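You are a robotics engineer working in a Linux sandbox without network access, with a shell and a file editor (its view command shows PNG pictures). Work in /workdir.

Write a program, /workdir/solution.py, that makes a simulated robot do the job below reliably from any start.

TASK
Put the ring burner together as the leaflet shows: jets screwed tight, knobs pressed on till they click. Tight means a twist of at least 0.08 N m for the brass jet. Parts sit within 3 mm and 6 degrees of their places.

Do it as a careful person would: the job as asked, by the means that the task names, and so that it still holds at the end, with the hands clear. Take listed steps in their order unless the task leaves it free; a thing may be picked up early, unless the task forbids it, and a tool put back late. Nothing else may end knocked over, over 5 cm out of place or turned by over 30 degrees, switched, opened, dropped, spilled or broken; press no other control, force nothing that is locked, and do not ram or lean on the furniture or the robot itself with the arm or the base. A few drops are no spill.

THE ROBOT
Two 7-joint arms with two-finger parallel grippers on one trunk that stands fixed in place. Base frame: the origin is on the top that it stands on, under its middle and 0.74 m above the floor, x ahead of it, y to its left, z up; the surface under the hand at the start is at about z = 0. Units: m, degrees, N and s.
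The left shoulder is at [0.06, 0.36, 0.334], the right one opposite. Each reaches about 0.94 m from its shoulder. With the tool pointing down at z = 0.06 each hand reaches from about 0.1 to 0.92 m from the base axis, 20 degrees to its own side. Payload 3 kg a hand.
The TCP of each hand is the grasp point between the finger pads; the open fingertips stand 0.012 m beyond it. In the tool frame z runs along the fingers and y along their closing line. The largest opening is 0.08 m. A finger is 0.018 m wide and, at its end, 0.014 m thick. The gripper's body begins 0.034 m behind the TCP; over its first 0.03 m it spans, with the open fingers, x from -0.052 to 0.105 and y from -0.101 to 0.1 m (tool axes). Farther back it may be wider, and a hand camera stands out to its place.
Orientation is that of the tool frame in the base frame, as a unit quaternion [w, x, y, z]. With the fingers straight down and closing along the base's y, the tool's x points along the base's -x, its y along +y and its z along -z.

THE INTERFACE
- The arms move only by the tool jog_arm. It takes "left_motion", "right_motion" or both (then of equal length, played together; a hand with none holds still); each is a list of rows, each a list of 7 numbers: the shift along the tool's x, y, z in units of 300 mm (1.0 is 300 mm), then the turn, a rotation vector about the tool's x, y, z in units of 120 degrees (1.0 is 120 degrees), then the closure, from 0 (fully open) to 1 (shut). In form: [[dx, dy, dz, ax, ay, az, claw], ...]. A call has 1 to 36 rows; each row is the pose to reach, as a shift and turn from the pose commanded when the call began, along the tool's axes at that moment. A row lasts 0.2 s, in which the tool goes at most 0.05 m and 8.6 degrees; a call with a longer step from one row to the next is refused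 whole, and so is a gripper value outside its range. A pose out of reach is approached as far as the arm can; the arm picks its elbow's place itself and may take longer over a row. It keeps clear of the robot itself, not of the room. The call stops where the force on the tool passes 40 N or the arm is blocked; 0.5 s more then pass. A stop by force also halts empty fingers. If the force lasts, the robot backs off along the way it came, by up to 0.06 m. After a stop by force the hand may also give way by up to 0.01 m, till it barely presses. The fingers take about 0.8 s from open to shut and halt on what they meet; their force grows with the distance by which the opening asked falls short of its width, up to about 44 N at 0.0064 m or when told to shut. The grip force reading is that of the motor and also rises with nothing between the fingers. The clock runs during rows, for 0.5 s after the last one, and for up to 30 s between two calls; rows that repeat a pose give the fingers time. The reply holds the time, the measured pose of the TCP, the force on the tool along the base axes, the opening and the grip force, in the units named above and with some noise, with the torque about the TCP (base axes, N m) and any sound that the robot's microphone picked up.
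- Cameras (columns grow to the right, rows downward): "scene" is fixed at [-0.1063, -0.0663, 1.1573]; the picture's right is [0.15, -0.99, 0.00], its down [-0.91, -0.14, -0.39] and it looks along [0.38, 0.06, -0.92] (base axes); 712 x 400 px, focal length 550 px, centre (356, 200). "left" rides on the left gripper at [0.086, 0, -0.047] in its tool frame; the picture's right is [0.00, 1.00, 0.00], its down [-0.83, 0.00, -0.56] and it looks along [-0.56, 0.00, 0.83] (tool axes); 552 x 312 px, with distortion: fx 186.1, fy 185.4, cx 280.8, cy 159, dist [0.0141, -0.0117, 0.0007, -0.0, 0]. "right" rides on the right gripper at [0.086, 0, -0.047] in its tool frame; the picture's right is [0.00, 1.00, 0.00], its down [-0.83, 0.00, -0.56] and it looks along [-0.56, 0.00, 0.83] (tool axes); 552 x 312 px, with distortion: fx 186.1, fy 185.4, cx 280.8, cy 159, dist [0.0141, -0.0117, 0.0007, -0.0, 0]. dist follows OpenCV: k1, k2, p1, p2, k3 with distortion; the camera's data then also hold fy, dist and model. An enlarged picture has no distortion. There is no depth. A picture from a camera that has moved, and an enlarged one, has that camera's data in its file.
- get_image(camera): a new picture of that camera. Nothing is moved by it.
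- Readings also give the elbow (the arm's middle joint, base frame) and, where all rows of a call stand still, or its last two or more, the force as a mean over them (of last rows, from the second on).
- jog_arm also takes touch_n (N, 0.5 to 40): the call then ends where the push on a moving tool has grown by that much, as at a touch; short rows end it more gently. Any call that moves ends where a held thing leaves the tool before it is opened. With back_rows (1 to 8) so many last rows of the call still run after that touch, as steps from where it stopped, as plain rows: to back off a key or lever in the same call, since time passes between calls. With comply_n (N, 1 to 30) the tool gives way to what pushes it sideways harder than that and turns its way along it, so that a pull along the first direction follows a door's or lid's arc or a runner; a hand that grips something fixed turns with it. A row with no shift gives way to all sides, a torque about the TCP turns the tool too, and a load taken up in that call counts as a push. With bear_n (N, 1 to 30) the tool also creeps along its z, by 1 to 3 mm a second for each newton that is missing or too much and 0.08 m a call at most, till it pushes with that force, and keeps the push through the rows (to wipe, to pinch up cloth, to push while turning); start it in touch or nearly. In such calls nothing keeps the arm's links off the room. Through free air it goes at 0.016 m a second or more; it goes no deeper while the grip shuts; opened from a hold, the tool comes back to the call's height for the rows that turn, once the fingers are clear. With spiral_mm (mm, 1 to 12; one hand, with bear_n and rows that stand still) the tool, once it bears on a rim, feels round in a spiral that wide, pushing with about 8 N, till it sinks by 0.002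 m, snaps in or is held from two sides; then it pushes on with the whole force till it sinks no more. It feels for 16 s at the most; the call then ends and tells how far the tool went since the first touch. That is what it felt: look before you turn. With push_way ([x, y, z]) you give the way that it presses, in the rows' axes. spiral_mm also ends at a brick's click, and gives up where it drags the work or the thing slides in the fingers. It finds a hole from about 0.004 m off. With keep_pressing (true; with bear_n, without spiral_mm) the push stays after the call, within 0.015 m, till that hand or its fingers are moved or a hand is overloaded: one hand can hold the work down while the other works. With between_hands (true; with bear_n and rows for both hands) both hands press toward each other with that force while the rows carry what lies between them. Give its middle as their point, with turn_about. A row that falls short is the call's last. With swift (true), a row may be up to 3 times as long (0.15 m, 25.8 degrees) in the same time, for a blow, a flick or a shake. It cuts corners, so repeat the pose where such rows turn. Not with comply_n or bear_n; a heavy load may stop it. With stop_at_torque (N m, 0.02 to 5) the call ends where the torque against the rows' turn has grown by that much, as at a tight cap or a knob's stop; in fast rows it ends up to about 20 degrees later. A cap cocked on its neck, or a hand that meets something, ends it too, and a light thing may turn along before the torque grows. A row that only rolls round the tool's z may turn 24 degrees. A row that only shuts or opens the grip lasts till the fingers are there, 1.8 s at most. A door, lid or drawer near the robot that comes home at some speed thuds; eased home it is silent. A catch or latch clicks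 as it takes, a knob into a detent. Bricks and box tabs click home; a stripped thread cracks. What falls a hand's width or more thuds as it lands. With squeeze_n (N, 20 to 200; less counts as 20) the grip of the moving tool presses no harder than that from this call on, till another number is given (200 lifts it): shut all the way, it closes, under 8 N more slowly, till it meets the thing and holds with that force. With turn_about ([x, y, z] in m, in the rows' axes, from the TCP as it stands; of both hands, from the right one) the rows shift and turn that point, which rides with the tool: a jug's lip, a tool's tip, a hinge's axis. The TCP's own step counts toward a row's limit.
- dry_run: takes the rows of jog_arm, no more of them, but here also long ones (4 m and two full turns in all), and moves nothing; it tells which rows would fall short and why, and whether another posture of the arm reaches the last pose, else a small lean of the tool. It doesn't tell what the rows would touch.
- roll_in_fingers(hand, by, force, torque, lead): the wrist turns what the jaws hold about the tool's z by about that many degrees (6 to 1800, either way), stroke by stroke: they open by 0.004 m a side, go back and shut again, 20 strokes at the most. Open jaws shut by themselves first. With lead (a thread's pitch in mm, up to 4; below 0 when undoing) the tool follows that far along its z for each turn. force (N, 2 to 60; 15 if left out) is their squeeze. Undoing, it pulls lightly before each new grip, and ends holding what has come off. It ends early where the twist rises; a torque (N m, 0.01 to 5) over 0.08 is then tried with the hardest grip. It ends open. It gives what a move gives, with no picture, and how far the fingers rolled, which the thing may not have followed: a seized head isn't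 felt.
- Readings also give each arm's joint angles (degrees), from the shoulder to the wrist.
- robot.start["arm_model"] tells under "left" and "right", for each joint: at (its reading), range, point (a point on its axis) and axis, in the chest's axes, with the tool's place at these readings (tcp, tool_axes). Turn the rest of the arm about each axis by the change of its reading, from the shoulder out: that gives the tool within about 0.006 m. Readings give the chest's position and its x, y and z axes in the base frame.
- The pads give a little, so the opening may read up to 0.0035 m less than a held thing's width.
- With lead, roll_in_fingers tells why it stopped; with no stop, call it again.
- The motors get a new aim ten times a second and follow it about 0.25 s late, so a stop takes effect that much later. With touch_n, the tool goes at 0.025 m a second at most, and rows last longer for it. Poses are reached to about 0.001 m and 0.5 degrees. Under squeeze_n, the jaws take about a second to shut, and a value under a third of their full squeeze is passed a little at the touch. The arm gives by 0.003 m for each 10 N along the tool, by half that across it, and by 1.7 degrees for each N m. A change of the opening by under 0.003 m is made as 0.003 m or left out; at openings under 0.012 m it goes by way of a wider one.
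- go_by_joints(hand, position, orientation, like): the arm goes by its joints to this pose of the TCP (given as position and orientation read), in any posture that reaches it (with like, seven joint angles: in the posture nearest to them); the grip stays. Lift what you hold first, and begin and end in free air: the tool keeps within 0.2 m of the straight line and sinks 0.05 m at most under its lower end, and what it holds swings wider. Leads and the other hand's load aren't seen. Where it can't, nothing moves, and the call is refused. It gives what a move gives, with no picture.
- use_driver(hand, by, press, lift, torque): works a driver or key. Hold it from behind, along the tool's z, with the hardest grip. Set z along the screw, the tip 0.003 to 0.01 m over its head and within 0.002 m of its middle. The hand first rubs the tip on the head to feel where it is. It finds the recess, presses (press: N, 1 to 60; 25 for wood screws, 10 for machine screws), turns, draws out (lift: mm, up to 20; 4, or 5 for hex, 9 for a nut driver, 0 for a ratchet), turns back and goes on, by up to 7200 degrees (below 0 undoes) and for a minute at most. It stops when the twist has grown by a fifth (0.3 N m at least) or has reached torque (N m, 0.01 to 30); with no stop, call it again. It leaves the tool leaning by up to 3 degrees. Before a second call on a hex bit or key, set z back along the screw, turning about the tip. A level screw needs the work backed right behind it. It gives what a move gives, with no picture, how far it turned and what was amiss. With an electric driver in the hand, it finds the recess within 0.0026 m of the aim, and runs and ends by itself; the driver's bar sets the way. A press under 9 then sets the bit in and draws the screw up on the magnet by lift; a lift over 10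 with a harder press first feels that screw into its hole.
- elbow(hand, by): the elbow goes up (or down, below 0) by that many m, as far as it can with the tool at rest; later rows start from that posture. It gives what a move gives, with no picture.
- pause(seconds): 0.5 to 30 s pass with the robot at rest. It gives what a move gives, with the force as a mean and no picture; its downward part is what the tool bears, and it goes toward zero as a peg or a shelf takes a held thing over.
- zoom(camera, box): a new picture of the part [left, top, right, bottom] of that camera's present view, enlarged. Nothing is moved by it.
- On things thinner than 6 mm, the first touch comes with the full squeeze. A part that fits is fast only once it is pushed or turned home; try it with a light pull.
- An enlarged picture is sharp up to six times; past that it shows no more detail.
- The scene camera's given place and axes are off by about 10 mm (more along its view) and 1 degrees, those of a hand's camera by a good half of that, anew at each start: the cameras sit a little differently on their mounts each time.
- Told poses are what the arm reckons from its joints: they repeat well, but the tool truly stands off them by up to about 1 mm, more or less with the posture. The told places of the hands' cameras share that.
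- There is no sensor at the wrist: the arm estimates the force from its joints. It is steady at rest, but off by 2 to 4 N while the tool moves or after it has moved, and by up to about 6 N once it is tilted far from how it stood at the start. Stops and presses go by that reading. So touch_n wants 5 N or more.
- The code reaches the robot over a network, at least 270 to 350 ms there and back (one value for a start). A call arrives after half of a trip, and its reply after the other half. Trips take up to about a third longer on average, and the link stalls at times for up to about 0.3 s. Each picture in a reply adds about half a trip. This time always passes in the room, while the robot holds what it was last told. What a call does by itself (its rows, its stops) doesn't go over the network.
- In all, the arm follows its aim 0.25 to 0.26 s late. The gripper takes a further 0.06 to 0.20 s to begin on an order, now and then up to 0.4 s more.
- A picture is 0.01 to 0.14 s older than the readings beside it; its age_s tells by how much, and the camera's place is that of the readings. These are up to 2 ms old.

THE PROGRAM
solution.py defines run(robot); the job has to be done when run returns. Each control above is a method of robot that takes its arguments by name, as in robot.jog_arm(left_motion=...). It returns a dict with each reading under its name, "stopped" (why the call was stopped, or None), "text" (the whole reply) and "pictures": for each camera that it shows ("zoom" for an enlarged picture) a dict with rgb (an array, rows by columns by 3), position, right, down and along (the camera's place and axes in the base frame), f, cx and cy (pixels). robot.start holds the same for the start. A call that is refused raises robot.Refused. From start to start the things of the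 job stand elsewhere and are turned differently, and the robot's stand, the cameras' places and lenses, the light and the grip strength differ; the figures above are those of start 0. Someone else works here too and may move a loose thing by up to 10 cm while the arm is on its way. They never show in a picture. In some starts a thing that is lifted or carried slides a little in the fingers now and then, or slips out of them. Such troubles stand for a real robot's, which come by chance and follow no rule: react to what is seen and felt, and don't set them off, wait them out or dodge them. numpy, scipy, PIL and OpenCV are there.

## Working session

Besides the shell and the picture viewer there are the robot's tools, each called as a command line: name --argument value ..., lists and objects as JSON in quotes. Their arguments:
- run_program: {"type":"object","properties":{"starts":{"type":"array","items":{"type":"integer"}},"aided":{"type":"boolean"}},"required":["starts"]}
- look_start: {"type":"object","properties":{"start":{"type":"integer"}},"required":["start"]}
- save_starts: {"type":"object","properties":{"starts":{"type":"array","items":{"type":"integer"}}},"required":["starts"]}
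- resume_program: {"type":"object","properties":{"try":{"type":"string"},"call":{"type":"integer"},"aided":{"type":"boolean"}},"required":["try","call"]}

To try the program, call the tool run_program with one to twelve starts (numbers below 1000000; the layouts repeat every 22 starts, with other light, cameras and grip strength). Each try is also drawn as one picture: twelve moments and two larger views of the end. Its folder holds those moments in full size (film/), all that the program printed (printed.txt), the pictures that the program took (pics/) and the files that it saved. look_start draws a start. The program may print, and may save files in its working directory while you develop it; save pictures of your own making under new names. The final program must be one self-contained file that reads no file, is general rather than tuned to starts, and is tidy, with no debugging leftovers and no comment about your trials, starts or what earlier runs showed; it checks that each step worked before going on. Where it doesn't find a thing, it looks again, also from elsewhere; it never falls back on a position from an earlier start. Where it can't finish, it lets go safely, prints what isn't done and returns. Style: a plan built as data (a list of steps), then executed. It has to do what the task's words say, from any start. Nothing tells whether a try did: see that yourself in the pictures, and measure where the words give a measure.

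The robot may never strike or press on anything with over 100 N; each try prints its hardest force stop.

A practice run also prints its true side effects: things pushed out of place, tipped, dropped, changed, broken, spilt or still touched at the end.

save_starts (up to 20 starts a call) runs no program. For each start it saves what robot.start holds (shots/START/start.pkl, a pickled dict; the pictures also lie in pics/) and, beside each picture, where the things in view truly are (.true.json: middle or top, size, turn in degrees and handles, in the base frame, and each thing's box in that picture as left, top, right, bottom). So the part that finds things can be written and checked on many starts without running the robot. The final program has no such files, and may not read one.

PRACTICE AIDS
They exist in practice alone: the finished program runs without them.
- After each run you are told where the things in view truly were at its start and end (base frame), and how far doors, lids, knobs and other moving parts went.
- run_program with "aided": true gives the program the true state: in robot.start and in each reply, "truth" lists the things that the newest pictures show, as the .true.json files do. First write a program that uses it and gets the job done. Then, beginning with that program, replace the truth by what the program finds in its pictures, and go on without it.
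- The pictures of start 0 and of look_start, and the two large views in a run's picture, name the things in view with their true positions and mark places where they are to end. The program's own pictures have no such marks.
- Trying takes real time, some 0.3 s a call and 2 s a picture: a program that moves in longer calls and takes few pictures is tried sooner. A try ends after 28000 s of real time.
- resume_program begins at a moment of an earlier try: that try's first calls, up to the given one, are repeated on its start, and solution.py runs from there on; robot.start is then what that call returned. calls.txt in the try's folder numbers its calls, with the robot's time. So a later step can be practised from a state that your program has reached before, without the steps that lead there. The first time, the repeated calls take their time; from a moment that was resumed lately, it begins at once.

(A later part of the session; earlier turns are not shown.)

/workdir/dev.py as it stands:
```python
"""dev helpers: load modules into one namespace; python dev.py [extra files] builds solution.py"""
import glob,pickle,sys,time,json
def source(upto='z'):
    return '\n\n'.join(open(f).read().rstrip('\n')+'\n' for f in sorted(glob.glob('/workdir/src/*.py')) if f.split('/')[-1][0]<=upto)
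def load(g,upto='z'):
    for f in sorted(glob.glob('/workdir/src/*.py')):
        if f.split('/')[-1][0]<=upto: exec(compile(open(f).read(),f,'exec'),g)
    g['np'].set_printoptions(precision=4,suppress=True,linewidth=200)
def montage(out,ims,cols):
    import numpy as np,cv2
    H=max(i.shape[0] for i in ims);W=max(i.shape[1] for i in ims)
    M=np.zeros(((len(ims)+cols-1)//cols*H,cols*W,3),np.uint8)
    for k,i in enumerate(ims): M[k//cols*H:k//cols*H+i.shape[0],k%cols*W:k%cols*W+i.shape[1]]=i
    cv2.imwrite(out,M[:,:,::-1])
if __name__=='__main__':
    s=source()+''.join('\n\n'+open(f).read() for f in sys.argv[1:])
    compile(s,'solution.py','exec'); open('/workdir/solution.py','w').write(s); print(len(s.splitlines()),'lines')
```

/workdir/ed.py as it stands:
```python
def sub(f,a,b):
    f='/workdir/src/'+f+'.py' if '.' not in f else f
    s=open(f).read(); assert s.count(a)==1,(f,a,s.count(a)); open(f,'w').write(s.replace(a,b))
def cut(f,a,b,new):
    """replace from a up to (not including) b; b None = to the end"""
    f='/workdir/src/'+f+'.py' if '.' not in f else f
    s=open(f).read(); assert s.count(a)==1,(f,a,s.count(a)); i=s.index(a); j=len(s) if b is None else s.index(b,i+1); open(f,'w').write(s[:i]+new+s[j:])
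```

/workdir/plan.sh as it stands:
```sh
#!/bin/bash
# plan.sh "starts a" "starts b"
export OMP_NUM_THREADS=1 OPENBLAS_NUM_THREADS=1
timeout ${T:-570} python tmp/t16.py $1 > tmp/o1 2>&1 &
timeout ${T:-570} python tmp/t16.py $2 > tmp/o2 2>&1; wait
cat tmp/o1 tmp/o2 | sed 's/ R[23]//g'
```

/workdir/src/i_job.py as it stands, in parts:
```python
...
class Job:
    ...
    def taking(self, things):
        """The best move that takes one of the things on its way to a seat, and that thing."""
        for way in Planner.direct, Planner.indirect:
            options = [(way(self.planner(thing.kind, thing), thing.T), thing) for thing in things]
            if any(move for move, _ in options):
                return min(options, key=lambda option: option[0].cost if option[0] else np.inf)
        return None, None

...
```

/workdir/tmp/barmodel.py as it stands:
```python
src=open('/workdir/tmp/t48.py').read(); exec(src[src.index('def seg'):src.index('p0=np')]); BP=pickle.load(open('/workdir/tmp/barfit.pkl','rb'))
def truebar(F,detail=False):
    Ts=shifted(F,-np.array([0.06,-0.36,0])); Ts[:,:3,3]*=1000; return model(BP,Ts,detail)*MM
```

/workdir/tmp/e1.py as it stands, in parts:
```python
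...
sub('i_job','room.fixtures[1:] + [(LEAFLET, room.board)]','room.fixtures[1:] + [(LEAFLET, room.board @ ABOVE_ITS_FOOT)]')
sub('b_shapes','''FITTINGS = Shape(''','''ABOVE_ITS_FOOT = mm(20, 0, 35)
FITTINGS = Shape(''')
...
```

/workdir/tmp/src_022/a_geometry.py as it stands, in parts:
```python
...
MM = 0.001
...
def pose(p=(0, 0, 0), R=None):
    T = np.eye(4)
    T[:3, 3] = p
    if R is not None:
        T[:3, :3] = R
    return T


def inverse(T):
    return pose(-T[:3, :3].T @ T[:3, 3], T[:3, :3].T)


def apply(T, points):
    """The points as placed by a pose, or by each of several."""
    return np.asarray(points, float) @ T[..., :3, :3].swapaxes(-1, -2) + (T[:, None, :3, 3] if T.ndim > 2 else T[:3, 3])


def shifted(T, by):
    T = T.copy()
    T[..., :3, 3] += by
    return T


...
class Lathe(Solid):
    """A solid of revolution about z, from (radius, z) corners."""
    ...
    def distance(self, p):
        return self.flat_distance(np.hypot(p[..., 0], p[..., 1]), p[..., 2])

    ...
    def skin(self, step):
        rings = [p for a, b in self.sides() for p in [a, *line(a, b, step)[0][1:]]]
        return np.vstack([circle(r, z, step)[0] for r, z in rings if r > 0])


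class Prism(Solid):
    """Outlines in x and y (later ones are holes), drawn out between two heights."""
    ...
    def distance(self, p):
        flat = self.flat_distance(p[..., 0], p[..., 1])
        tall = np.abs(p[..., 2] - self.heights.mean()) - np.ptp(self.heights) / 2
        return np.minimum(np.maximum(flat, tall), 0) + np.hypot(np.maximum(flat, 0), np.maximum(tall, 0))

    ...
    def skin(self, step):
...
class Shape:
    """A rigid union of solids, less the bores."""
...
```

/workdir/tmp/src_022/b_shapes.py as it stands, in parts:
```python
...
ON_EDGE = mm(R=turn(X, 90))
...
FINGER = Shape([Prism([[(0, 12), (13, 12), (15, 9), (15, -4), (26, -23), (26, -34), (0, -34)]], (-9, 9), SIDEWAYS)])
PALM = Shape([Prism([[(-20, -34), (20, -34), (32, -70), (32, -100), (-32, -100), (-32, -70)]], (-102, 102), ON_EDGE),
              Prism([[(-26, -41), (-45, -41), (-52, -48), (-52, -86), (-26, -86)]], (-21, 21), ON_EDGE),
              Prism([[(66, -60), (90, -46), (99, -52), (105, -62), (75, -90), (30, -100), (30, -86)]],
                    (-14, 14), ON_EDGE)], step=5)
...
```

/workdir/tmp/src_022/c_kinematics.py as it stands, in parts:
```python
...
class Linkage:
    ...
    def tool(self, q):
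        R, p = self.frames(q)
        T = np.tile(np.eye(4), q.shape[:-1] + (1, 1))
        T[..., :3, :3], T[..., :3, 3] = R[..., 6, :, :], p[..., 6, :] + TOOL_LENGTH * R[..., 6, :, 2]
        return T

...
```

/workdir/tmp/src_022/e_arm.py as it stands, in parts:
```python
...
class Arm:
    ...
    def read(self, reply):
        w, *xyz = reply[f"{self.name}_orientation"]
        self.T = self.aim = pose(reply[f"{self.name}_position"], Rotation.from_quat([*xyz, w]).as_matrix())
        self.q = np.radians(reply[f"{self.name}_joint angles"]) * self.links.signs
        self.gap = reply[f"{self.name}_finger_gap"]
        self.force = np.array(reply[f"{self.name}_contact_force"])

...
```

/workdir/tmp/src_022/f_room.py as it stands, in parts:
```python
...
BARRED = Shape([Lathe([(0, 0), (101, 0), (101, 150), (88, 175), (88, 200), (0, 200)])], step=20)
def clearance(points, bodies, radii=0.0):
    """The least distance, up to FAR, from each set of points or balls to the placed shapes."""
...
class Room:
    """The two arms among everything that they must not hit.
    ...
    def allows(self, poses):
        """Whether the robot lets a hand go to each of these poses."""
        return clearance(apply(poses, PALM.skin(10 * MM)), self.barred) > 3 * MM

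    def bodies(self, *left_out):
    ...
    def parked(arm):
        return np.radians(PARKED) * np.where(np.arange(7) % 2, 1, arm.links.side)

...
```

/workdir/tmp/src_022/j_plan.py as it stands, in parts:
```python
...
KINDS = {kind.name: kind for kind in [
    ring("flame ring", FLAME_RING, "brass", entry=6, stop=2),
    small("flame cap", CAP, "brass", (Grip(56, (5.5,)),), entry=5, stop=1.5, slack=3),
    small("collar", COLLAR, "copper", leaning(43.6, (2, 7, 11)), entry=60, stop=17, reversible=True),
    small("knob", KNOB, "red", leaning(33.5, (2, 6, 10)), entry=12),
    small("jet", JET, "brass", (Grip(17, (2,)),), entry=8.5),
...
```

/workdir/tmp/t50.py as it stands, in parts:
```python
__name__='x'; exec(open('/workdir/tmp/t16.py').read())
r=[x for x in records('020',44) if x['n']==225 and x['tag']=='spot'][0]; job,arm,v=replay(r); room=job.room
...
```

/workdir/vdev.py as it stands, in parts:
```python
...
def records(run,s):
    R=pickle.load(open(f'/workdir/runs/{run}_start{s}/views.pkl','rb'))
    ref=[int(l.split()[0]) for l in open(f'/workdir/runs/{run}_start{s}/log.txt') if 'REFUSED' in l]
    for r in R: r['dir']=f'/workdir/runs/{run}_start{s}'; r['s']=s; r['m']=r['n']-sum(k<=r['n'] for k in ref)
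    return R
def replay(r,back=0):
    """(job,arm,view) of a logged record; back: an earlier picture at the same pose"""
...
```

```bash
cd /workdir && export OMP_NUM_THREADS=1 OPENBLAS_NUM_THREADS=1 && cat > tmp/t53.py <<'E'
exec(open('/workdir/vdev.py').read()); exec(open('/workdir/tmp/barmodel.py').read())
rows=[r for r in pickle.load(open('tmp/probe_rows.pkl','rb')) if r['arm']=='left']; F=np.array([r['T'] for r in rows])
d=truebar(F,True); ok=np.abs(d.min(0))<0.0035; F=F[ok]; part=d.argmin(0)[ok]; print(ok.sum(),len(ok))
base=pose((0.06,-0.36,0))
def mk(ends,endw,boxw,camw):
    return Shape([Prism([[(-20, -34), (20, -34), (32, -70), (32, -100), (-32, -100), (-32, -70)]], (-ends, ends), ON_EDGE),
              Prism([[(-endw, -34), (endw, -34), (endw+4, -70), (endw+4, -100), (-endw-4, -100), (-endw-4, -70)]], (-102, 102), ON_EDGE),
              Prism([[(-26, -41), (-45, -41), (-52, -48), (-52, -86), (-26, -86)]], (-boxw, boxw), ON_EDGE),
              Prism([[(66, -60), (90, -46), (99, -52), (105, -62), (75, -90), (30, -100), (30, -86)]],(-camw, camw), ON_EDGE)], step=5)
for name,P in (('old',PALM),('92/12',mk(92,12,21,14)),('88/12',mk(88,12,19,14))):
  for R,zt in (101,150),(104,150):
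    B=Shape([Lathe([(0, 0), (R, 0), (R, zt), (88, 175), (88, 200), (0, 200)])], step=20)
    W=apply(F,P.skin(10*MM)); c=clearance(W,[(B,base)])/MM
    dist=B.distance(apply(inverse(base),W)); near=W[np.arange(len(W)),dist.argmin(1)]-base[:3,3]; bear=np.degrees(np.arctan2(near[:,1],near[:,0]))
    print(name,R)
    for k,n in enumerate(('hand','box','cam')):
        print('   ',n,(part==k).sum(),np.percentile(c[part==k],[2,10,50,90,98]).round(1),' by bearing',[(b,int(m.sum()),np.percentile(c[m],[50,90]).round(1).tolist()) for b in (-30,0,30,60) for m in [(part==k)&(bear>=b)&(bear<b+30)] if m.sum()>3])
E
python tmp/t53.py
```

```text
442 510
old 101
    hand 320 [-12.5  -8.8  -4.4   1.6   2.8]  by bearing [(-30, 41, [-7.2, -2.8]), (0, 110, [-4.8, 0.0]), (30, 100, [-1.6, 2.4]), (60, 51, [-5.6, 1.2])]
    box 35 [-1.8  0.3  2.8  5.   6. ]  by bearing [(0, 20, [2.6, 4.4]), (30, 7, [3.2, 5.3]), (60, 5, [3.2, 5.7])]
    cam 87 [-4.1 -1.4  3.2  7.8  9.6]  by bearing [(-30, 9, [-1.6, 0.2]), (0, 18, [1.8, 8.8]), (30, 36, [4.2, 7.6]), (60, 22, [3.6, 6.8])]
old 104
    hand 320 [-14.6 -11.6  -7.2  -1.2   0. ]  by bearing [(-30, 41, [-10.0, -5.6]), (0, 109, [-7.6, -2.8]), (30, 101, [-4.4, -0.4]), (60, 51, [-8.1, -1.6])]
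    box 35 [-3.5 -2.5  0.   2.2  3.2]  by bearing [(0, 20, [-0.2, 1.6]), (30, 7, [0.4, 2.5]), (60, 5, [0.4, 2.9])]
    cam 87 [-4.9 -3.8  0.8  5.1  6.8]  by bearing [(-30, 9, [-4.4, -0.9]), (0, 18, [-1.0, 6.0]), (30, 36, [1.6, 4.8]), (60, 22, [1.8, 4.9])]
92/12 101
    hand 320 [-8.3 -4.3 -0.9  2.   3.1]  by bearing [(-30, 41, [-3.6, -2.0]), (0, 112, [-1.2, 1.6]), (30, 99, [0.8, 2.8]), (60, 54, [-1.2, 1.8])]
    box 35 [-1.8  0.3  2.8  5.   6. ]  by bearing [(0, 20, [2.6, 4.4]), (30, 7, [3.2, 5.3]), (60, 5, [3.2, 5.7])]
    cam 87 [-4.1 -0.8  3.2  7.8  9.6]  by bearing [(-30, 8, [-1.6, -0.6]), (0, 17, [2.0, 8.9]), (30, 38, [4.0, 7.6]), (60, 24, [3.6, 6.8])]
92/12 104
    hand 320 [-10.6  -6.8  -3.6  -0.7   0.4]  by bearing [(-30, 41, [-6.4, -4.8]), (0, 112, [-4.0, -1.2]), (30, 99, [-1.9, 0.0]), (60, 54, [-4.0, -0.9])]
    box 35 [-3.5 -2.5  0.   2.2  3.2]  by bearing [(0, 20, [-0.2, 1.6]), (30, 7, [0.4, 2.5]), (60, 5, [0.4, 2.9])]
    cam 87 [-4.9 -3.6  0.8  5.1  6.8]  by bearing [(-30, 8, [-4.4, -2.0]), (0, 17, [-0.8, 6.1]), (30, 38, [1.4, 4.8]), (60, 24, [1.2, 4.7])]
88/12 101
    hand 320 [-7.8 -3.6 -0.4  2.4  3.2]  by bearing [(-30, 42, [-2.8, -1.2]), (0, 115, [-0.4, 1.6]), (30, 94, [1.6, 2.8]), (60, 59, [-0.4, 2.0])]
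    box 35 [-0.9  1.   3.2  5.2  6.5]  by bearing [(0, 20, [2.8, 4.4]), (30, 8, [4.0, 6.5]), (60, 4, [3.6, 4.7])]
    cam 87 [-4.1 -0.8  3.2  7.8  9.6]  by bearing [(-30, 8, [-1.6, -0.6]), (0, 17, [2.0, 8.9]), (30, 38, [4.0, 7.6]), (60, 24, [3.6, 6.8])]
88/12 104
    hand 320 [-9.6 -6.  -3.2 -0.4  0.5]  by bearing [(-30, 42, [-5.4, -4.0]), (0, 115, [-3.2, -1.0]), (30, 94, [-1.2, 0.0]), (60, 59, [-3.2, -0.8])]
    box 35 [-2.7 -1.8  0.4  2.4  3.7]  by bearing [(-30, 4, [-0.4, 1.4]), (0, 19, [0.0, 1.6]), (30, 8, [1.4, 3.7]), (60, 4, [0.8, 1.9])]
    cam 87 [-4.9 -3.6  0.8  5.1  6.8]  by bearing [(-30, 8, [-4.4, -2.0]), (0, 17, [-0.8, 6.1]), (30, 38, [1.4, 4.8]), (60, 24, [1.2, 4.7])]
```

```bash
cd /workdir && export OMP_NUM_THREADS=1 OPENBLAS_NUM_THREADS=1 && cat > tmp/e4.py <<'E'
import sys; sys.path.insert(0,'/workdir')
from ed import *
sub('b_shapes','''(-32, -70)]], (-102, 102), ON_EDGE),
''','''(-32, -70)]], (-90, 90), ON_EDGE),
              *(Prism([[(-20, 90 * end), (20, 90 * end), (12, 102 * end), (-12, 102 * end)]], (-100, -34))
                for end in (1, -1)),
''')
sub('f_room','''        """Whether the robot lets a hand go to each of these poses."""
        return clearance(apply(poses, PALM.skin(10 * MM)), self.barred) > 3 * MM
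''','''        """Whether the robot lets a hand go to each of these poses; what juts out from the palm needs more room."""
        palm = PALM.skin(10 * MM)
        return clearance(apply(poses, palm), self.barred, np.where(np.abs(palm[:, 0]) > 40 * MM, 7, 3) * MM) > 0
''')
E
python tmp/e4.py && cat >> tmp/t53.py <<'E'
print(len(PALM.skin(10*MM)))
E
sed -i "s/for name,P in (('old',PALM),('92\/12',mk(92,12,21,14)),('88\/12',mk(88,12,19,14))):/for name,P in (('new',PALM),):/; s/for R,zt in (101,150),(104,150):/for R,zt in (101,150),:/" tmp/t53.py && python tmp/t53.py && cat >> tmp/t16.py <<'E'
E
sed -i 's/^            txt+=f. {arm.name\[0\]}{m.cost:.0f}.+/            txt+=(f" [bar{truebar(m.final[None])[0]*1000:.0f}]" if truebar(m.final[None])[0]<0.015 else "")\n&/' tmp/t16.py && sed -i "2a exec(open('/workdir/tmp/barmodel.py').read())" tmp/t16.py && ONLY=knob ./plan.sh "14 1 21 8 10 18 15 9" "16 11 19 7 2 3 4 12"
```

```text
442 510
new 101
    hand 320 [-7.8 -4.  -0.4  2.4  3.4]  by bearing [(-30, 41, [-2.8, -0.8]), (0, 113, [-0.8, 2.0]), (30, 97, [1.6, 2.8]), (60, 58, [-0.8, 2.0])]
    box 35 [-1.8  0.3  2.8  5.   6. ]  by bearing [(0, 20, [2.6, 4.4]), (30, 7, [3.2, 5.3]), (60, 5, [3.2, 5.7])]
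    cam 87 [-4.1 -0.8  3.2  7.8  9.6]  by bearing [(-30, 8, [-1.6, -0.6]), (0, 17, [2.0, 8.9]), (30, 38, [4.0, 7.6]), (60, 24, [3.6, 6.8])]
1142
== 14 109s knob [bar4] l37/t25 SWEEP down0 l9/t15 97s|knob r16/t25
== 1 10s knob l10/t15|knob [bar4] l27/t35 down0 l6
== 21 98s knob l7|knob CRAMP at [ 0.188 -0.385  0.011] t44 CRAMP at [ 0.188 -0.385  0.011] t44 CRAMP at [ 0.188 -0.385  0.011] t44 96s
== 8 18s knob [bar7] l18/t25|knob [bar9] r31/t52 down0 l6
== 10 26s knob r17/t40 down0 l9/t15|knob r23/t50 down0 l6
== 18 26s knob r17/t20 down0 l9/t15|knob [bar11] r23/t50 down0 l6
== 15 17s knob [bar10] l15|knob r21/t45 down0 l6
== 9 4s knob [bar11] l6|knob [bar10] l8/t15
== 16 12s knob [bar13] l8/t15|knob [bar5] l20/t30 down0 l6
== 11 53s knob [bar6] l26/t15 SWEEP down0 l9/t15 46s|knob r20/t40 down0 l6
== 19 4s knob l8|knob [bar5] l11/t15
== 7 15s knob l11/t15|knob r22/t35 down0 l6
== 2 34s knob r18/t18 down0 l9/t15|knob r20/t38 down0 l6
== 3 18s knob l8|knob [bar8] l17/t30
== 4 23s knob r18/t25 down0 l7|knob r18/t35 down0 l6
== 12 5s knob l7|knob [bar15] l13/t15
```

```bash
cd /workdir && export OMP_NUM_THREADS=1 OPENBLAS_NUM_THREADS=1 && cat hook.py | head -90; W=170 ./sec 022 43 "left knob" 70
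```

```text
# ---- dev hook (not part of the final program)
import base64, pickle, time, traceback, zlib
DEV = pickle.loads(zlib.decompress(base64.b85decode(DEVDATA)))
NAMES={'mixing tube':'tube','copper air collar':'collar','burner ring':'burner ring','centre burner cup':'cup','brass flame ring':'flame ring','brass flame cap':'flame cap','pan support':'pan support','brass jet':'jet'}
class D: n=0; t=0; truth=[]; views=[]; depth=0; f=open('log.txt','w'); job=None; cpu=time.process_time()
def log(*a): print(f'{D.n:4d} {D.t:6.1f} '+' '*D.depth+' '.join(map(str,a)),file=D.f,flush=True)
def f3(v): return '('+' '.join(f'{x*1000:.1f}' for x in v)+')'
def fT(T): return 'None' if T is None else f3(T[:3,3])+f' t{angle(T[:3,2],Z):.1f}'
class Spy:
    def __init__(s,r): s.r=r; s.start=r.start; s.Refused=r.Refused
    def __getattr__(s,name):
        def call(**k):
            D.n+=1
            try: rep=getattr(s.r,name)(**k)
            except s.Refused as e: log('REFUSED',name,e,np.round(k.get('like',0)).astype(int).tolist()); raise
            D.t=rep.get('time',D.t)
            if rep.get('truth'): D.truth=rep['truth']
            if name not in('zoom','dry_run'):
                h=k.get('hand') or ('left' if 'left_motion' in k else 'right')
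                opt={a:(np.round(b,2).tolist() if a=='push_way' else b) for a,b in k.items() if a not in('left_motion','right_motion','hand','position','orientation','like')}
                w,*xyz=rep[h+'_orientation']; R=Rotation.from_quat([*xyz,w]).as_matrix()
                extra=[l for l in rep['text'].split('\n') if not any(l.startswith(p) for p in("head pan","left joints","right joints",'left_','right_','time','chest','truth'))]
                log('.',name[:4],h[0],len(k.get(h+'_motion',[])) or '',opt or '',f3(rep[h+'_position']),f't{angle(R[:,2],-Z):.0f}','F',np.round(rep[h+'_contact_force']).astype(int).tolist(),f"g{rep[h+'_finger_gap']*1000:.1f}",'q'+','.join(str(round(x)) for x in rep[h+'_joint angles'])+f" off{np.abs(np.subtract(rep[h+'_joint angles'],k['like'])).max():.0f}" if name=='go_by_joints' else '',rep['stopped'] or '',' '.join(extra)[:400])
            return rep
        return call
def versus(kind,T):
    tt=[x for x in D.truth if isinstance(x,dict) and NAMES.get(x['name'])==kind.name]
    if T is None or not tt: return ''
    m=apply(T,kind.shape.middle); b=min(tt,key=lambda x:np.linalg.norm(m-x['centre']))
    return f"err {f3(m-b['centre'])} true tilt {b['tilt']}" if np.linalg.norm(m-b['centre'])<0.04 else 'no truth near'
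def note(tag,arm,kind,T):
    D.views.append(dict(n=D.n,tag=tag,hand=arm.name,T=arm.T,q=arm.q,gap=arm.gap,mount=arm.mount,kind=kind.name,pose=T,frame=D.job.room.frame,board=D.job.room.board,held=arm.held and (arm.held.kind.name,arm.held_at),
        things=[(t.kind.name,t.T,t.fitted) for t in D.job.room.things],holders=list(D.job.room.holders),oq=D.job.room.other(arm).q,truth=D.truth))
    pickle.dump(D.views,open('views.pkl','wb'))
def trace(cls,name,after=None):
    raw=cls.__dict__[name]; fn=getattr(cls,name)
    def w(*a,**k):
        log('>',name,*[x.name for x in a if isinstance(x,Step)]); D.depth+=1; r=None; t=time.process_time()
        try: r=fn(*a,**k); return r
        except Setback as e: log('! '+str(e)); raise
        finally:
            D.depth-=1
            if after:
                try: after(r,*a[1:])
                except Exception as e: log('hook',repr(e))
            if time.process_time()-t>8: log('< cpu',name,round(time.process_time()-t))
    setattr(cls,name,w)
def a_spot(r,arm,th): log('= spot',fT(th.T),versus(th.kind,th.T)); note('spot',arm,th.kind,th.T)
def a_held(r,arm): T=arm.T@arm.held_at; log('= held',f3(arm.held_at[:3,3]),np.degrees(arm.held_at[:3,2]).round(1),versus(arm.held.kind,T)); note('held',arm,arm.held.kind,T)
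def a_seat(r,arm,step): log('= seat off',f3(r[:3,3]-(D.job.room.frame@step.seat)[:3,3])); note('seat',arm,step.kind,r)
def a_check(r,arm,step,th): log('= check',th.T is not None and f3(th.T[:3,3]-(D.job.room.frame@step.seat)[:3,3]),fT(th.T),versus(th.kind,th.T)); note('check',arm,th.kind,th.T)
def a_plan(r,*a): log('= plan',*((r[0].arm.name,f'cost {r[0].cost:.1f} final',f3(r[0].final[:3,3]),f'tilt {np.degrees(np.arcsin(r[0].final[2,0])):.0f} gap {r[0].gap*1000:.0f}','q',np.degrees(r[0].q).round().astype(int).tolist()) if r and r[0] else ['none']))
for n,a in dict(take_stock=None,spot=a_spot,measure_held=a_held,measure_seat=a_seat,grasp=None,let_go=None,set_down=None,bring=None,lower=None,check=a_check,fit_part=None).items(): trace(Job,n,a)
trace(Job,'taking',a_plan)
trace(Job,'follow_frame',lambda r,v: log('= frame moved',r,fT(D.job.room.frame)))
_agree=agreement
def agreement(shape,T,views,*a,**k):
    r=_agree(shape,T,views,*a,**k)
    if shape is FRAME and a: log(f'= frame share {r[0]:.2f}/{r[1]:.0f}')
    return r
real_run=run
def run(robot):
    t0=time.time(); key=tuple(np.round(robot.start['left_position'],3))+tuple(np.round(robot.start['right_position'],3)); c=DEV.get(key); spy=Spy(robot); init=Job.__init__; carry=Job.carry_out
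    def new_init(s,*a):
        init(s,*a); D.job=s
        if c and CACHE:
            for arm in s.room.arms: arm.mount=c['mount'][arm.name]
            s.room.board=s.room.frame=c['frame']
            for name,Ts in c['found'].items():
                for T in Ts:
                    s.room.things.append(Thing(KINDS[name],T))
                    if name=='pan support': s.room.holders.append(resting(HOLDER,swing(T[:3,2],Z)@T[:3,:3],np.r_[T[:2,3],BOARD_TOP]))
    def new_carry(s,step):
        if c and c['s'] in ONLY and not any(w in step.name for w in ONLY[c['s']]): return
        if time.time()-t0>LIMIT: raise Setback('dev time limit')
        try: carry(s,step)
        except Setback as e:
            if not GO_ON: raise
            print('GIVEN UP',step.name,e)
    Job.__init__=new_init; Job.carry_out=new_carry
    try: real_run(spy)
    except Exception: print(traceback.format_exc()[-900:]); log(traceback.format_exc())
    print(f'real {time.time()-t0:.0f} cpu {time.process_time()-D.cpu:.0f} sim {D.t:.0f} calls {D.n}')
691 1506.6 > fit_part left knob
691 1506.6 = plan none
691 1506.6 = plan right cost 117.4 final (195.2 -387.0 30.4) tilt 44 gap 34 q [-14, 5, 16, 166, -14, 55, -11]
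692 1517.8 . jog_ l 3 (236.6 -118.6 181.4) t0 F [2, 1, -4] g40.9 
693 1520.9 . go_b l (583.9 356.2 288.1) t7 F [0, 2, -2] g40.9 q30,-4,-28,131,-9,47,43 off2 
694 1523.4 . go_b l (251.1 838.8 291.3) t3 F [1, 2, -2] g40.9 q13,-17,-79,128,-17,56,1 off1 
695 1524.9 . jog_ r 1 (251.9 -838.5 292.7) t2 F [0, 1, -1] g34.1 
696 1528.6 . go_b r (232.7 -375.5 187.8) t45 F [3, 1, -2] g34.1 q-10,-22,15,166,-4,80,-21 off1 
697 1531.2 . jog_ r 9 (232.8 -376.2 69.3) t45 F [2, 2, -2] g34.1 
698 1531.2 = spot (190.3 -384.2 12.2) t48.6 
698 1531.2 = plan right cost 122.9 final (180.1 -383.9 33.4) tilt 56 gap 44 q [7, 4, -12, 167, -3, 65, -2]
698 1531.2 < cpu taking 15
699 1550.4 . jog_ r 6 (232.6 -375.6 188.2) t45 F [3, 0, -2] g34.1 
700 1551.7 . jog_ r 1 (232.7 -375.8 188.0) t45 F [3, 0, -2] g44.0 
701 1553.5 . go_b r (179.8 -384.0 187.1) t56 F [5, 1, -2] g44.0 q5,-19,-12,168,-6,88,1 off1 
702 1556.0 . jog_ r 8 (179.5 -384.1 88.2) t57 F [4, 0, -1] g44.0 
703 1556.0 = spot (190.0 -383.9 10.7) t36.3 
703 1556.0 = plan right cost 114.4 final (183.6 -383.8 29.5) tilt 54 gap 44 q [8, 3, -13, 168, -4, 62, -2]
703 1556.0 < cpu taking 46
704 1556.0 = spot (190.1 -383.9 10.5) t36.2 
704 1556.0 > grasp
705 1589.8 . jog_ r 1 (183.7 -384.0 84.6) t54 F [3, 0, -3] g44.0 
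707 1593.1 . jog_ r 11 {'touch_n': 10} (183.4 -383.9 29.7) t54 F [4, 2, -2] g44.0 
708 1595.0 . jog_ r 1 (183.4 -383.9 29.7) t54 F [4, 2, -2] g31.9 
709 1597.1 . jog_ r 6 (183.5 -383.9 64.4) t54 F [4, 1, -2] g31.9 
710 1599.4 . jog_ r 7 (183.9 -383.9 198.9) t54 F [3, 1, -2] g31.9 
710 1599.4 > bring left knob
710 1599.4 > set_down
711 1599.4 = held (-19.7 0.8 5.7) [57.3 -0.6 0.2] 
712 1606.4 . go_b r (310.4 -290.1 196.5) t27 F [3, 0, -2] g31.9 q26,-22,-11,160,-4,68,-11 off0 
713 1608.7 . go_b r (241.1 105.4 192.1) t0 F [0, 0, -2] g31.9 q63,4,6,137,-1,40,-30 off6 
714 1611.6 . jog_ r 10 (242.4 105.2 62.4) t0 F [0, 1, -2] g31.9 
715 1611.6 = held (-19.3 0.0 6.3) [57.3 -0.7 0.5] 
716 1615.2 . jog_ r 6 {'touch_n': 10} (242.4 105.3 35.7) t0 F [-1, 1, -2] g31.9 
717 1617.2 . jog_ r 4 {'touch_n': 10} (242.3 104.8 33.6) t0 F [-1, -1, -1] g31.9 stopped in row 4 (right hand): the force on the tool changed by as much as was asked; the
717 1617.2 > let_go
718 1618.4 . jog_ r 1 (242.3 104.9 33.5) t0 F [-1, 0, -2] g46.0 
719 1620.0 . jog_ r 4 (241.6 104.7 55.4) t0 F [1, 1, -1] g46.0 
720 1621.6 . jog_ r 4 (241.6 105.0 95.5) t0 F [1, 1, -2] g46.0 
721 1621.6 = spot (242.5 125.2 26.4) t89.1 
721 1621.6 = plan none
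721 1621.6 = plan right cost 23.1 final (245.2 110.3 32.1) tilt -24 gap 44 q [20, 25, 45, 149, 17, -7, -59]
722 1628.4 . jog_ r 5 (241.5 104.7 181.9) t0 F [0, 2, -2] g46.0 
723 1629.9 . jog_ r 1 (241.5 104.7 181.9) t0 F [0, 2, -2] g42.9 
724 1633.6 . go_b r (249.4 88.0 184.3) t24 F [2, 1, -1] g42.9 q-25,9,92,151,28,11,-62 off2 
725 1636.0 . jog_ r 8 (249.5 88.6 82.0) t24 F [1, 0, -3] g42.9 
726 1636.0 = spot (242.7 124.5 26.3) t89.5 
726 1636.0 > grasp
727 1638.9 . jog_ r 1 (249.6 87.7 82.1) t24 F [1, 1, -3] g42.9 
729 1642.6 . jog_ r 12 {'touch_n': 10} (245.3 109.1 32.0) t24 F [1, 1, -1] g42.9 
730 1644.3 . jog_ r 1 (245.4 109.0 32.1) t24 F [1, 1, -1] g30.8 
731 1646.3 . jog_ r 6 (245.1 109.2 66.9) t24 F [1, 2, -1] g30.8 
732 1648.6 . jog_ r 7 (244.4 108.6 192.6) t24 F [0, 1, -3] g30.8 
732 1648.6 > bring left knob
732 1648.6 > set_down
733 1648.6 = held (-12.8 -0.4 12.0) [ 52.4 -0.6 -23.1] 
734 1655.3 . go_b r (301.6 79.1 191.5) t54 F [0, 0, -1] g30.8 q58,37,3,88,0,109,2 off2 
735 1658.2 . jog_ r 10 (301.0 78.9 60.8) t54 F [-2, 0, 1] g30.8 
736 1658.2 = held (-12.9 0.0 11.2) [ 52.4 -0.6 -23.2] 
737 1661.2 . jog_ r 6 {'touch_n': 10} (301.0 79.0 33.6) t54 F [1, 0, 0] g30.8 
738 1662.9 . jog_ r 4 {'touch_n': 10} (301.1 79.0 30.8) t54 F [0, -1, 2] g30.8 
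738 1662.9 > let_go
739 1664.1 . jog_ r 1 (301.1 78.9 29.4) t54 F [0, 0, 0] g46.0 
740 1665.8 . jog_ r 4 (310.1 94.4 42.0) t54 F [0, 0, 1] g46.0 
741 1667.4 . jog_ r 4 (310.0 94.1 82.9) t54 F [0, 0, 1] g46.0 
742 1667.4 = spot (300.4 77.8 11.0) t0.0 
742 1667.4 = plan none
742 1667.4 = plan left cost 6.2 final (300.4 77.8 25.0) tilt -0 gap 44 q [-50, 5, 0, 161, 0, 14, 10]
743 1671.5 . jog_ r 6 (309.8 94.2 185.2) t54 F [0, 1, 0] g46.0 
744 1674.6 . go_b r (480.9 -290.2 219.2) t36 F [1, 0, -1] g46.0 q43,10,-29,124,-8,82,-10 off3 
```

```bash
cd /workdir && export OMP_NUM_THREADS=1 OPENBLAS_NUM_THREADS=1 && cat > tmp/t54.py <<'E'
exec(open('/workdir/vdev.py').read()); exec(open('/workdir/tmp/barmodel.py').read())
base=pose((0.06,-0.36,0)); palm=PALM.skin(10*MM); jut=np.abs(palm[:,0])>40*MM
def cl(F):
    W=apply(F,palm); return np.c_[clearance(W[:,~jut],[(BARRED,base)]),clearance(W[:,jut&(palm[:,0]<0)],[(BARRED,base)]),clearance(W[:,jut&(palm[:,0]>0)],[(BARRED,base)])]/MM
r=[x for x in records('022',43) if x['n']==704][0]; F=shifted(r['T'],(0,0,-0.055)); F[:3,3]=(0.1834,-0.3839,0.0297)
print(F.round(2),cl(F[None]).round(1),truebar(F[None],True).T*1000)
rows=[r for r in pickle.load(open('tmp/probe_rows.pkl','rb')) if r['arm']=='right']; F=np.array([r['T'] for r in rows]); c=cl(F); t=truebar(F,True).T*1000
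for i in np.argsort(c.min(1))[:30]: print(c[i].round(1),t[i].round(),np.degrees(rows[i]['q']).round(),(F[i,:3,3]*1000).round())
E
python tmp/t54.py
```

```text
[[-0.55  0.02 -0.83  0.18]
 [ 0.01  1.    0.02 -0.38]
 [ 0.84 -0.   -0.55  0.03]
 [ 0.    0.    0.    1.  ]] [[40. 40. 12.]] [[43.9306 82.0453  9.0822]]
[-3.6 40.  40. ] [ -2.  64. 102.] [  22.   18.    4.  164.   50.   54. -181.] [ 164. -207.   33.]
[-2. 40. 40.] [ -0.  58. 122.] [ 164.  -41. -106.  172.  -87.   70. -170.] [ 142. -193.   34.]
[26.3 40.  -1.4] [27. 78. -6.] [ 47.   1.  -8. 174. -13.  49.  -2.] [ 173. -297.   64.]
[-0.8 40.  28.3] [-0. 79. 26.] [ 58.  16.   2. 168. -44.  43.   5.] [ 177. -256.   18.]
[-0.8 34.6 40. ] [ -1.  32. 111.] [  33.   10.   14.  173.   43.   35. -181.] [ 134. -219.   26.]
[ 0.8 40.  40. ] [ -1.  79. 112.] [ 150.  -20. -113.  172.  -88.   50. -178.] [ 228. -245.   32.]
[40.  40.   1.6] [ 54. 107.  -0.] [ 54.   6.   6. 173.   7.  38.   1.] [ 130. -224.   40.]
[36.5 40.   1.6] [38. 90. -1.] [ 43.  15. -11. 169.  24.  41.  -6.] [ 171. -273.   19.]
[40. 40.  2.] [ 55. 108.   0.] [ 55.  11.   5. 172.   7.  33.   1.] [ 130. -223.   21.]
[40.  40.   2.4] [ 53. 106.   0.] [ 52.   8.  -3. 172.  -8.  38.  -1.] [ 167. -251.   35.]
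[40.  40.   3.6] [44. 92. -1.] [ 55.   8.   4. 170.   8.  47.   1.] [ 118. -234.   47.]
[13.9  4.  40. ] [17. -2. 91.] [  36.   16.   -9.  172.    9.   40. -185.] [ 156. -314.   18.]
[15.6  4.8 40. ] [19. -2. 98.] [  25.   14.    4.  174.   -3.   36. -178.] [ 156. -303.   19.]
[15.7  5.6 40. ] [19. -1. 94.] [  41.   14.   -5.  172.    0.   39. -182.] [ 151. -300.   22.]
[ 6.8 40.  40. ] [  7.  75. 124.] [  93.   -1.  -41.  174.  -56.   40. -189.] [ 220. -239.   61.]
[ 7.6 32.7 40. ] [ 11.  31. 127.] [ 164.  -63. -111.  170.  -92.   87. -156.] [ 103. -203.   20.]
[ 7.9 38.2 40. ] [ 11.  38. 108.] [ 124.  -39.  -70.  174.  -51.   82. -168.] [ 159. -252.  122.]
[ 9.2 40.  40. ] [ 10.  57. 128.] [ 131.  -18.  -60.  174.  -51.   59. -183.] [ 156. -204.   94.]
[21.  11.6 40. ] [23.  5. 95.] [  63.   15.  -11.  170.   15.   45. -185.] [ 125. -265.   27.]
[11.6 21.8 40. ] [ 14.  17. 105.] [  92.   11.  -31.  172.  -16.   42. -187.] [ 164. -269.   39.]
[11.6 23.4 40. ] [ 17.  19. 104.] [  32.    4.  -17.  172.   25.   51. -179.] [ 177. -286.   61.]
[11.6 24.9 40. ] [ 14.  22. 104.] [  25.   -5.    5.  173.   21.   58. -175.] [ 150. -254.   91.]
[12.2 40.  40. ] [ 14.  53. 127.] [ 120.  -31.  -64.  174.  -52.   71. -177.] [ 177. -233.  113.]
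[12.7 18.9 40. ] [ 18.  16. 105.] [ 137.   15.  -40.  172.   -6.   40. -193.] [  98. -231.   34.]
[23.3 13.2 40. ] [ 25.   8. 105.] [  71.   10.   -4.  172.  -13.   41. -180.] [ 124. -254.   33.]
[22.5 13.3 40. ] [25.  6. 95.] [  89.   17.  -30.  169.   17.   47. -193.] [ 132. -274.   30.]
[22.5 16.8 40. ] [25. 12. 86.] [  19.   21.   -0.  164.   11.   53. -181.] [ 158. -304.   25.]
[27.1 17.1 40. ] [ 30.  10. 107.] [  31.    4.   12.  173.  -11.   48. -180.] [ 160. -284.   55.]
[27.1 17.6 40. ] [ 31.  11. 102.] [  70.    7.   -5.  171.   -0.   50. -181.] [ 115. -255.   52.]
[17.6 21.6 40. ] [ 22.  18. 106.] [  17.    8.   -2.  171.   23.   47. -180.] [ 177. -292.   45.]
```

```bash
cd /workdir && export OMP_NUM_THREADS=1 OPENBLAS_NUM_THREADS=1 && cat > tmp/t55.py <<'E'
__name__='x'; exec(open('/workdir/tmp/t16.py').read())
kind=KINDS['knob']; R=records('022',43)
r=[x for x in R if x['n']==704 and x['tag']=='spot'][0]; job,arm,v=replay(r); room=job.room
for a in room.arms: a.q=Room.parked(a); a.T=a.aim=a.links.tool(a.q)
th=[t for t in room.things if t.kind is kind and not t.fitted][0]
F=min(pickle.load(open('data/found21.pkl','rb'))['knob'],key=lambda T:abs(T[1,3]+0.385))
poses=[('found',F)]+[(x['n'],x['pose']) for x in R if x['n'] in (698,703,704) and x['tag']=='spot']
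for n,T in poses[int(sys.argv[1])::2]:
    th.T=T
    for room.daring in 0,3:
        t=time.time(); m=job.taking([th])[0]
        print(n,(T[:3,3]*1000).round(1),T[:3,2].round(2),'daring',room.daring,m and (m.arm.name,round(m.cost),(m.final[:3,3]*1000).round(),m.final[:3,2].round(2),round(m.gap*1000),np.degrees(m.q).round(),round(truebar(m.final[None])[0]*1000)),round(time.time()-t),flush=True)
        if m: break
E
(timeout 500 python tmp/t55.py 0 > tmp/o1 2>&1 & timeout 500 python tmp/t55.py 1 > tmp/o2 2>&1; wait; cat tmp/o1 tmp/o2); tail -25 vdev.py
```

```text
found [ 188.  -385.4   10.8] [-0.68 -0.09  0.72] daring 0 None 33
found [ 188.  -385.4   10.8] [-0.68 -0.09  0.72] daring 3 None 33
703 [ 190.  -383.9   10.7] [-0.59  0.01  0.81] daring 0 ('right', 123, array([ 183., -385.,   34.]), array([-0.78,  0.27, -0.57]), 44, array([-25.,  13.,   8., 158.,   1.,  64.,  -8.]), 8) 48
698 [ 190.3 -384.2   12.2] [-0.75  0.02  0.66] daring 0 ('right', 124, array([ 180., -384.,   33.]), array([-0.83,  0.02, -0.55]), 44, array([  7.,   4., -12., 167.,  -3.,  65.,  -2.]), 5) 16
704 [ 190.1 -383.9   10.5] [-0.59  0.01  0.81] daring 0 ('right', 123, array([ 183., -385.,   34.]), array([-0.78,  0.27, -0.57]), 44, array([-25.,  13.,   8., 158.,   1.,  64.,  -8.]), 8) 48
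        p=apply(T,sh.skin(4*MM if sh not in(BOARD,LEAFLET) else 12*MM)); P.append(p[(p[:,2]<0.25)&(p[:,2]>-0.001)])
    P=np.vstack(P); P=P[np.argsort(P[:,2])]; col=cv2.applyColorMap((np.clip(P[:,2]/0.14,0,1)*255).astype(np.uint8)[:,None],cv2.COLORMAP_JET)[:,0]
    uv=np.c_[(centre[1]-P[:,1])/half,(centre[0]-P[:,0])/half]*size/2+size/2
    for (u,v),c in zip(uv.astype(int),col): cv2.circle(im,(int(u),int(v)),max(1,int(0.002/half*size/2)),tuple(map(int,c)),-1)
    if out: cv2.imwrite(out,im)
    return im

import re
def run_views(run,s,first,last):
    """(job, views) of the zooms between two calls of a run; the room is that of the last record before"""
    R=records(run,s); r=[x for x in R if x['n']<first][-1]; job,_,_=replay(r); room=job.room
    for a in room.arms:
        a.mount=[x for x in R if x['hand']==a.name][0]['mount']; a.held=None
    d=r['dir']; zs=[int(l.split()[0]) for l in open(d+'/calls.txt') if 'zoom' in l]
    fs=sorted(glob.glob(d+'/pics/*_zoom.json'),key=lambda f:int(f.split('/')[-1].split('_')[0]))
    qs={}
    for l in open(d+'/log.txt'):
        m=re.match(r'\s*(\d+)\s+\S+\s+\. go_b (\w).* q(\S+) off',l)
        if m: qs[int(m[1])]=(m[2],np.radians([float(x) for x in m[3].split(',')]))
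    V=[]
    for n,f in zip(zs,fs):
        if first<=n<=last:
            h,q=qs[max(k for k in qs if k<n)]; a=room.arms[h=='r']; a.q=q*a.links.signs; a.gap=0.08
            p=json.load(open(f)); p['rgb']=cv2.imread(f[:-4]+'png')[:,:,::-1].copy(); v=View(p,a); v.rgb=p['rgb']; v.n=n; V.append(v)
    return job,V
```

```bash
cd /workdir && export OMP_NUM_THREADS=1 OPENBLAS_NUM_THREADS=1 && sed -i 's/^ANY_LEAN = .*/ANY_LEAN = [lean for lean in range(-175, 181, 5) if abs(lean) <= 120 or lean % 15 == 0]/' src/j_plan.py && (timeout 500 python tmp/t55.py 0 > tmp/o1 2>&1 & timeout 500 python tmp/t55.py 1 > tmp/o2 2>&1; wait; cat tmp/o1 tmp/o2)
```

```text
found [ 188.  -385.4   10.8] [-0.68 -0.09  0.72] daring 0 None 36
found [ 188.  -385.4   10.8] [-0.68 -0.09  0.72] daring 3 ('right', 120, array([ 182., -386.,   29.]), array([-0.82, -0.11, -0.56]), 44, array([ -2.,   5.,   0., 167.,  -9.,  64.,  -1.]), 7) 34
703 [ 190.  -383.9   10.7] [-0.59  0.01  0.81] daring 0 ('right', 123, array([ 183., -385.,   34.]), array([-0.78,  0.27, -0.57]), 44, array([-25.,  13.,   8., 158.,   1.,  64.,  -8.]), 8) 51
698 [ 190.3 -384.2   12.2] [-0.75  0.02  0.66] daring 0 ('right', 124, array([ 180., -384.,   33.]), array([-0.83,  0.02, -0.55]), 44, array([  7.,   4., -12., 167.,  -3.,  65.,  -2.]), 5) 13
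704 [ 190.1 -383.9   10.5] [-0.59  0.01  0.81] daring 0 ('right', 123, array([ 183., -385.,   34.]), array([-0.78,  0.27, -0.57]), 44, array([-25.,  13.,   8., 158.,   1.,  64.,  -8.]), 8) 49
```

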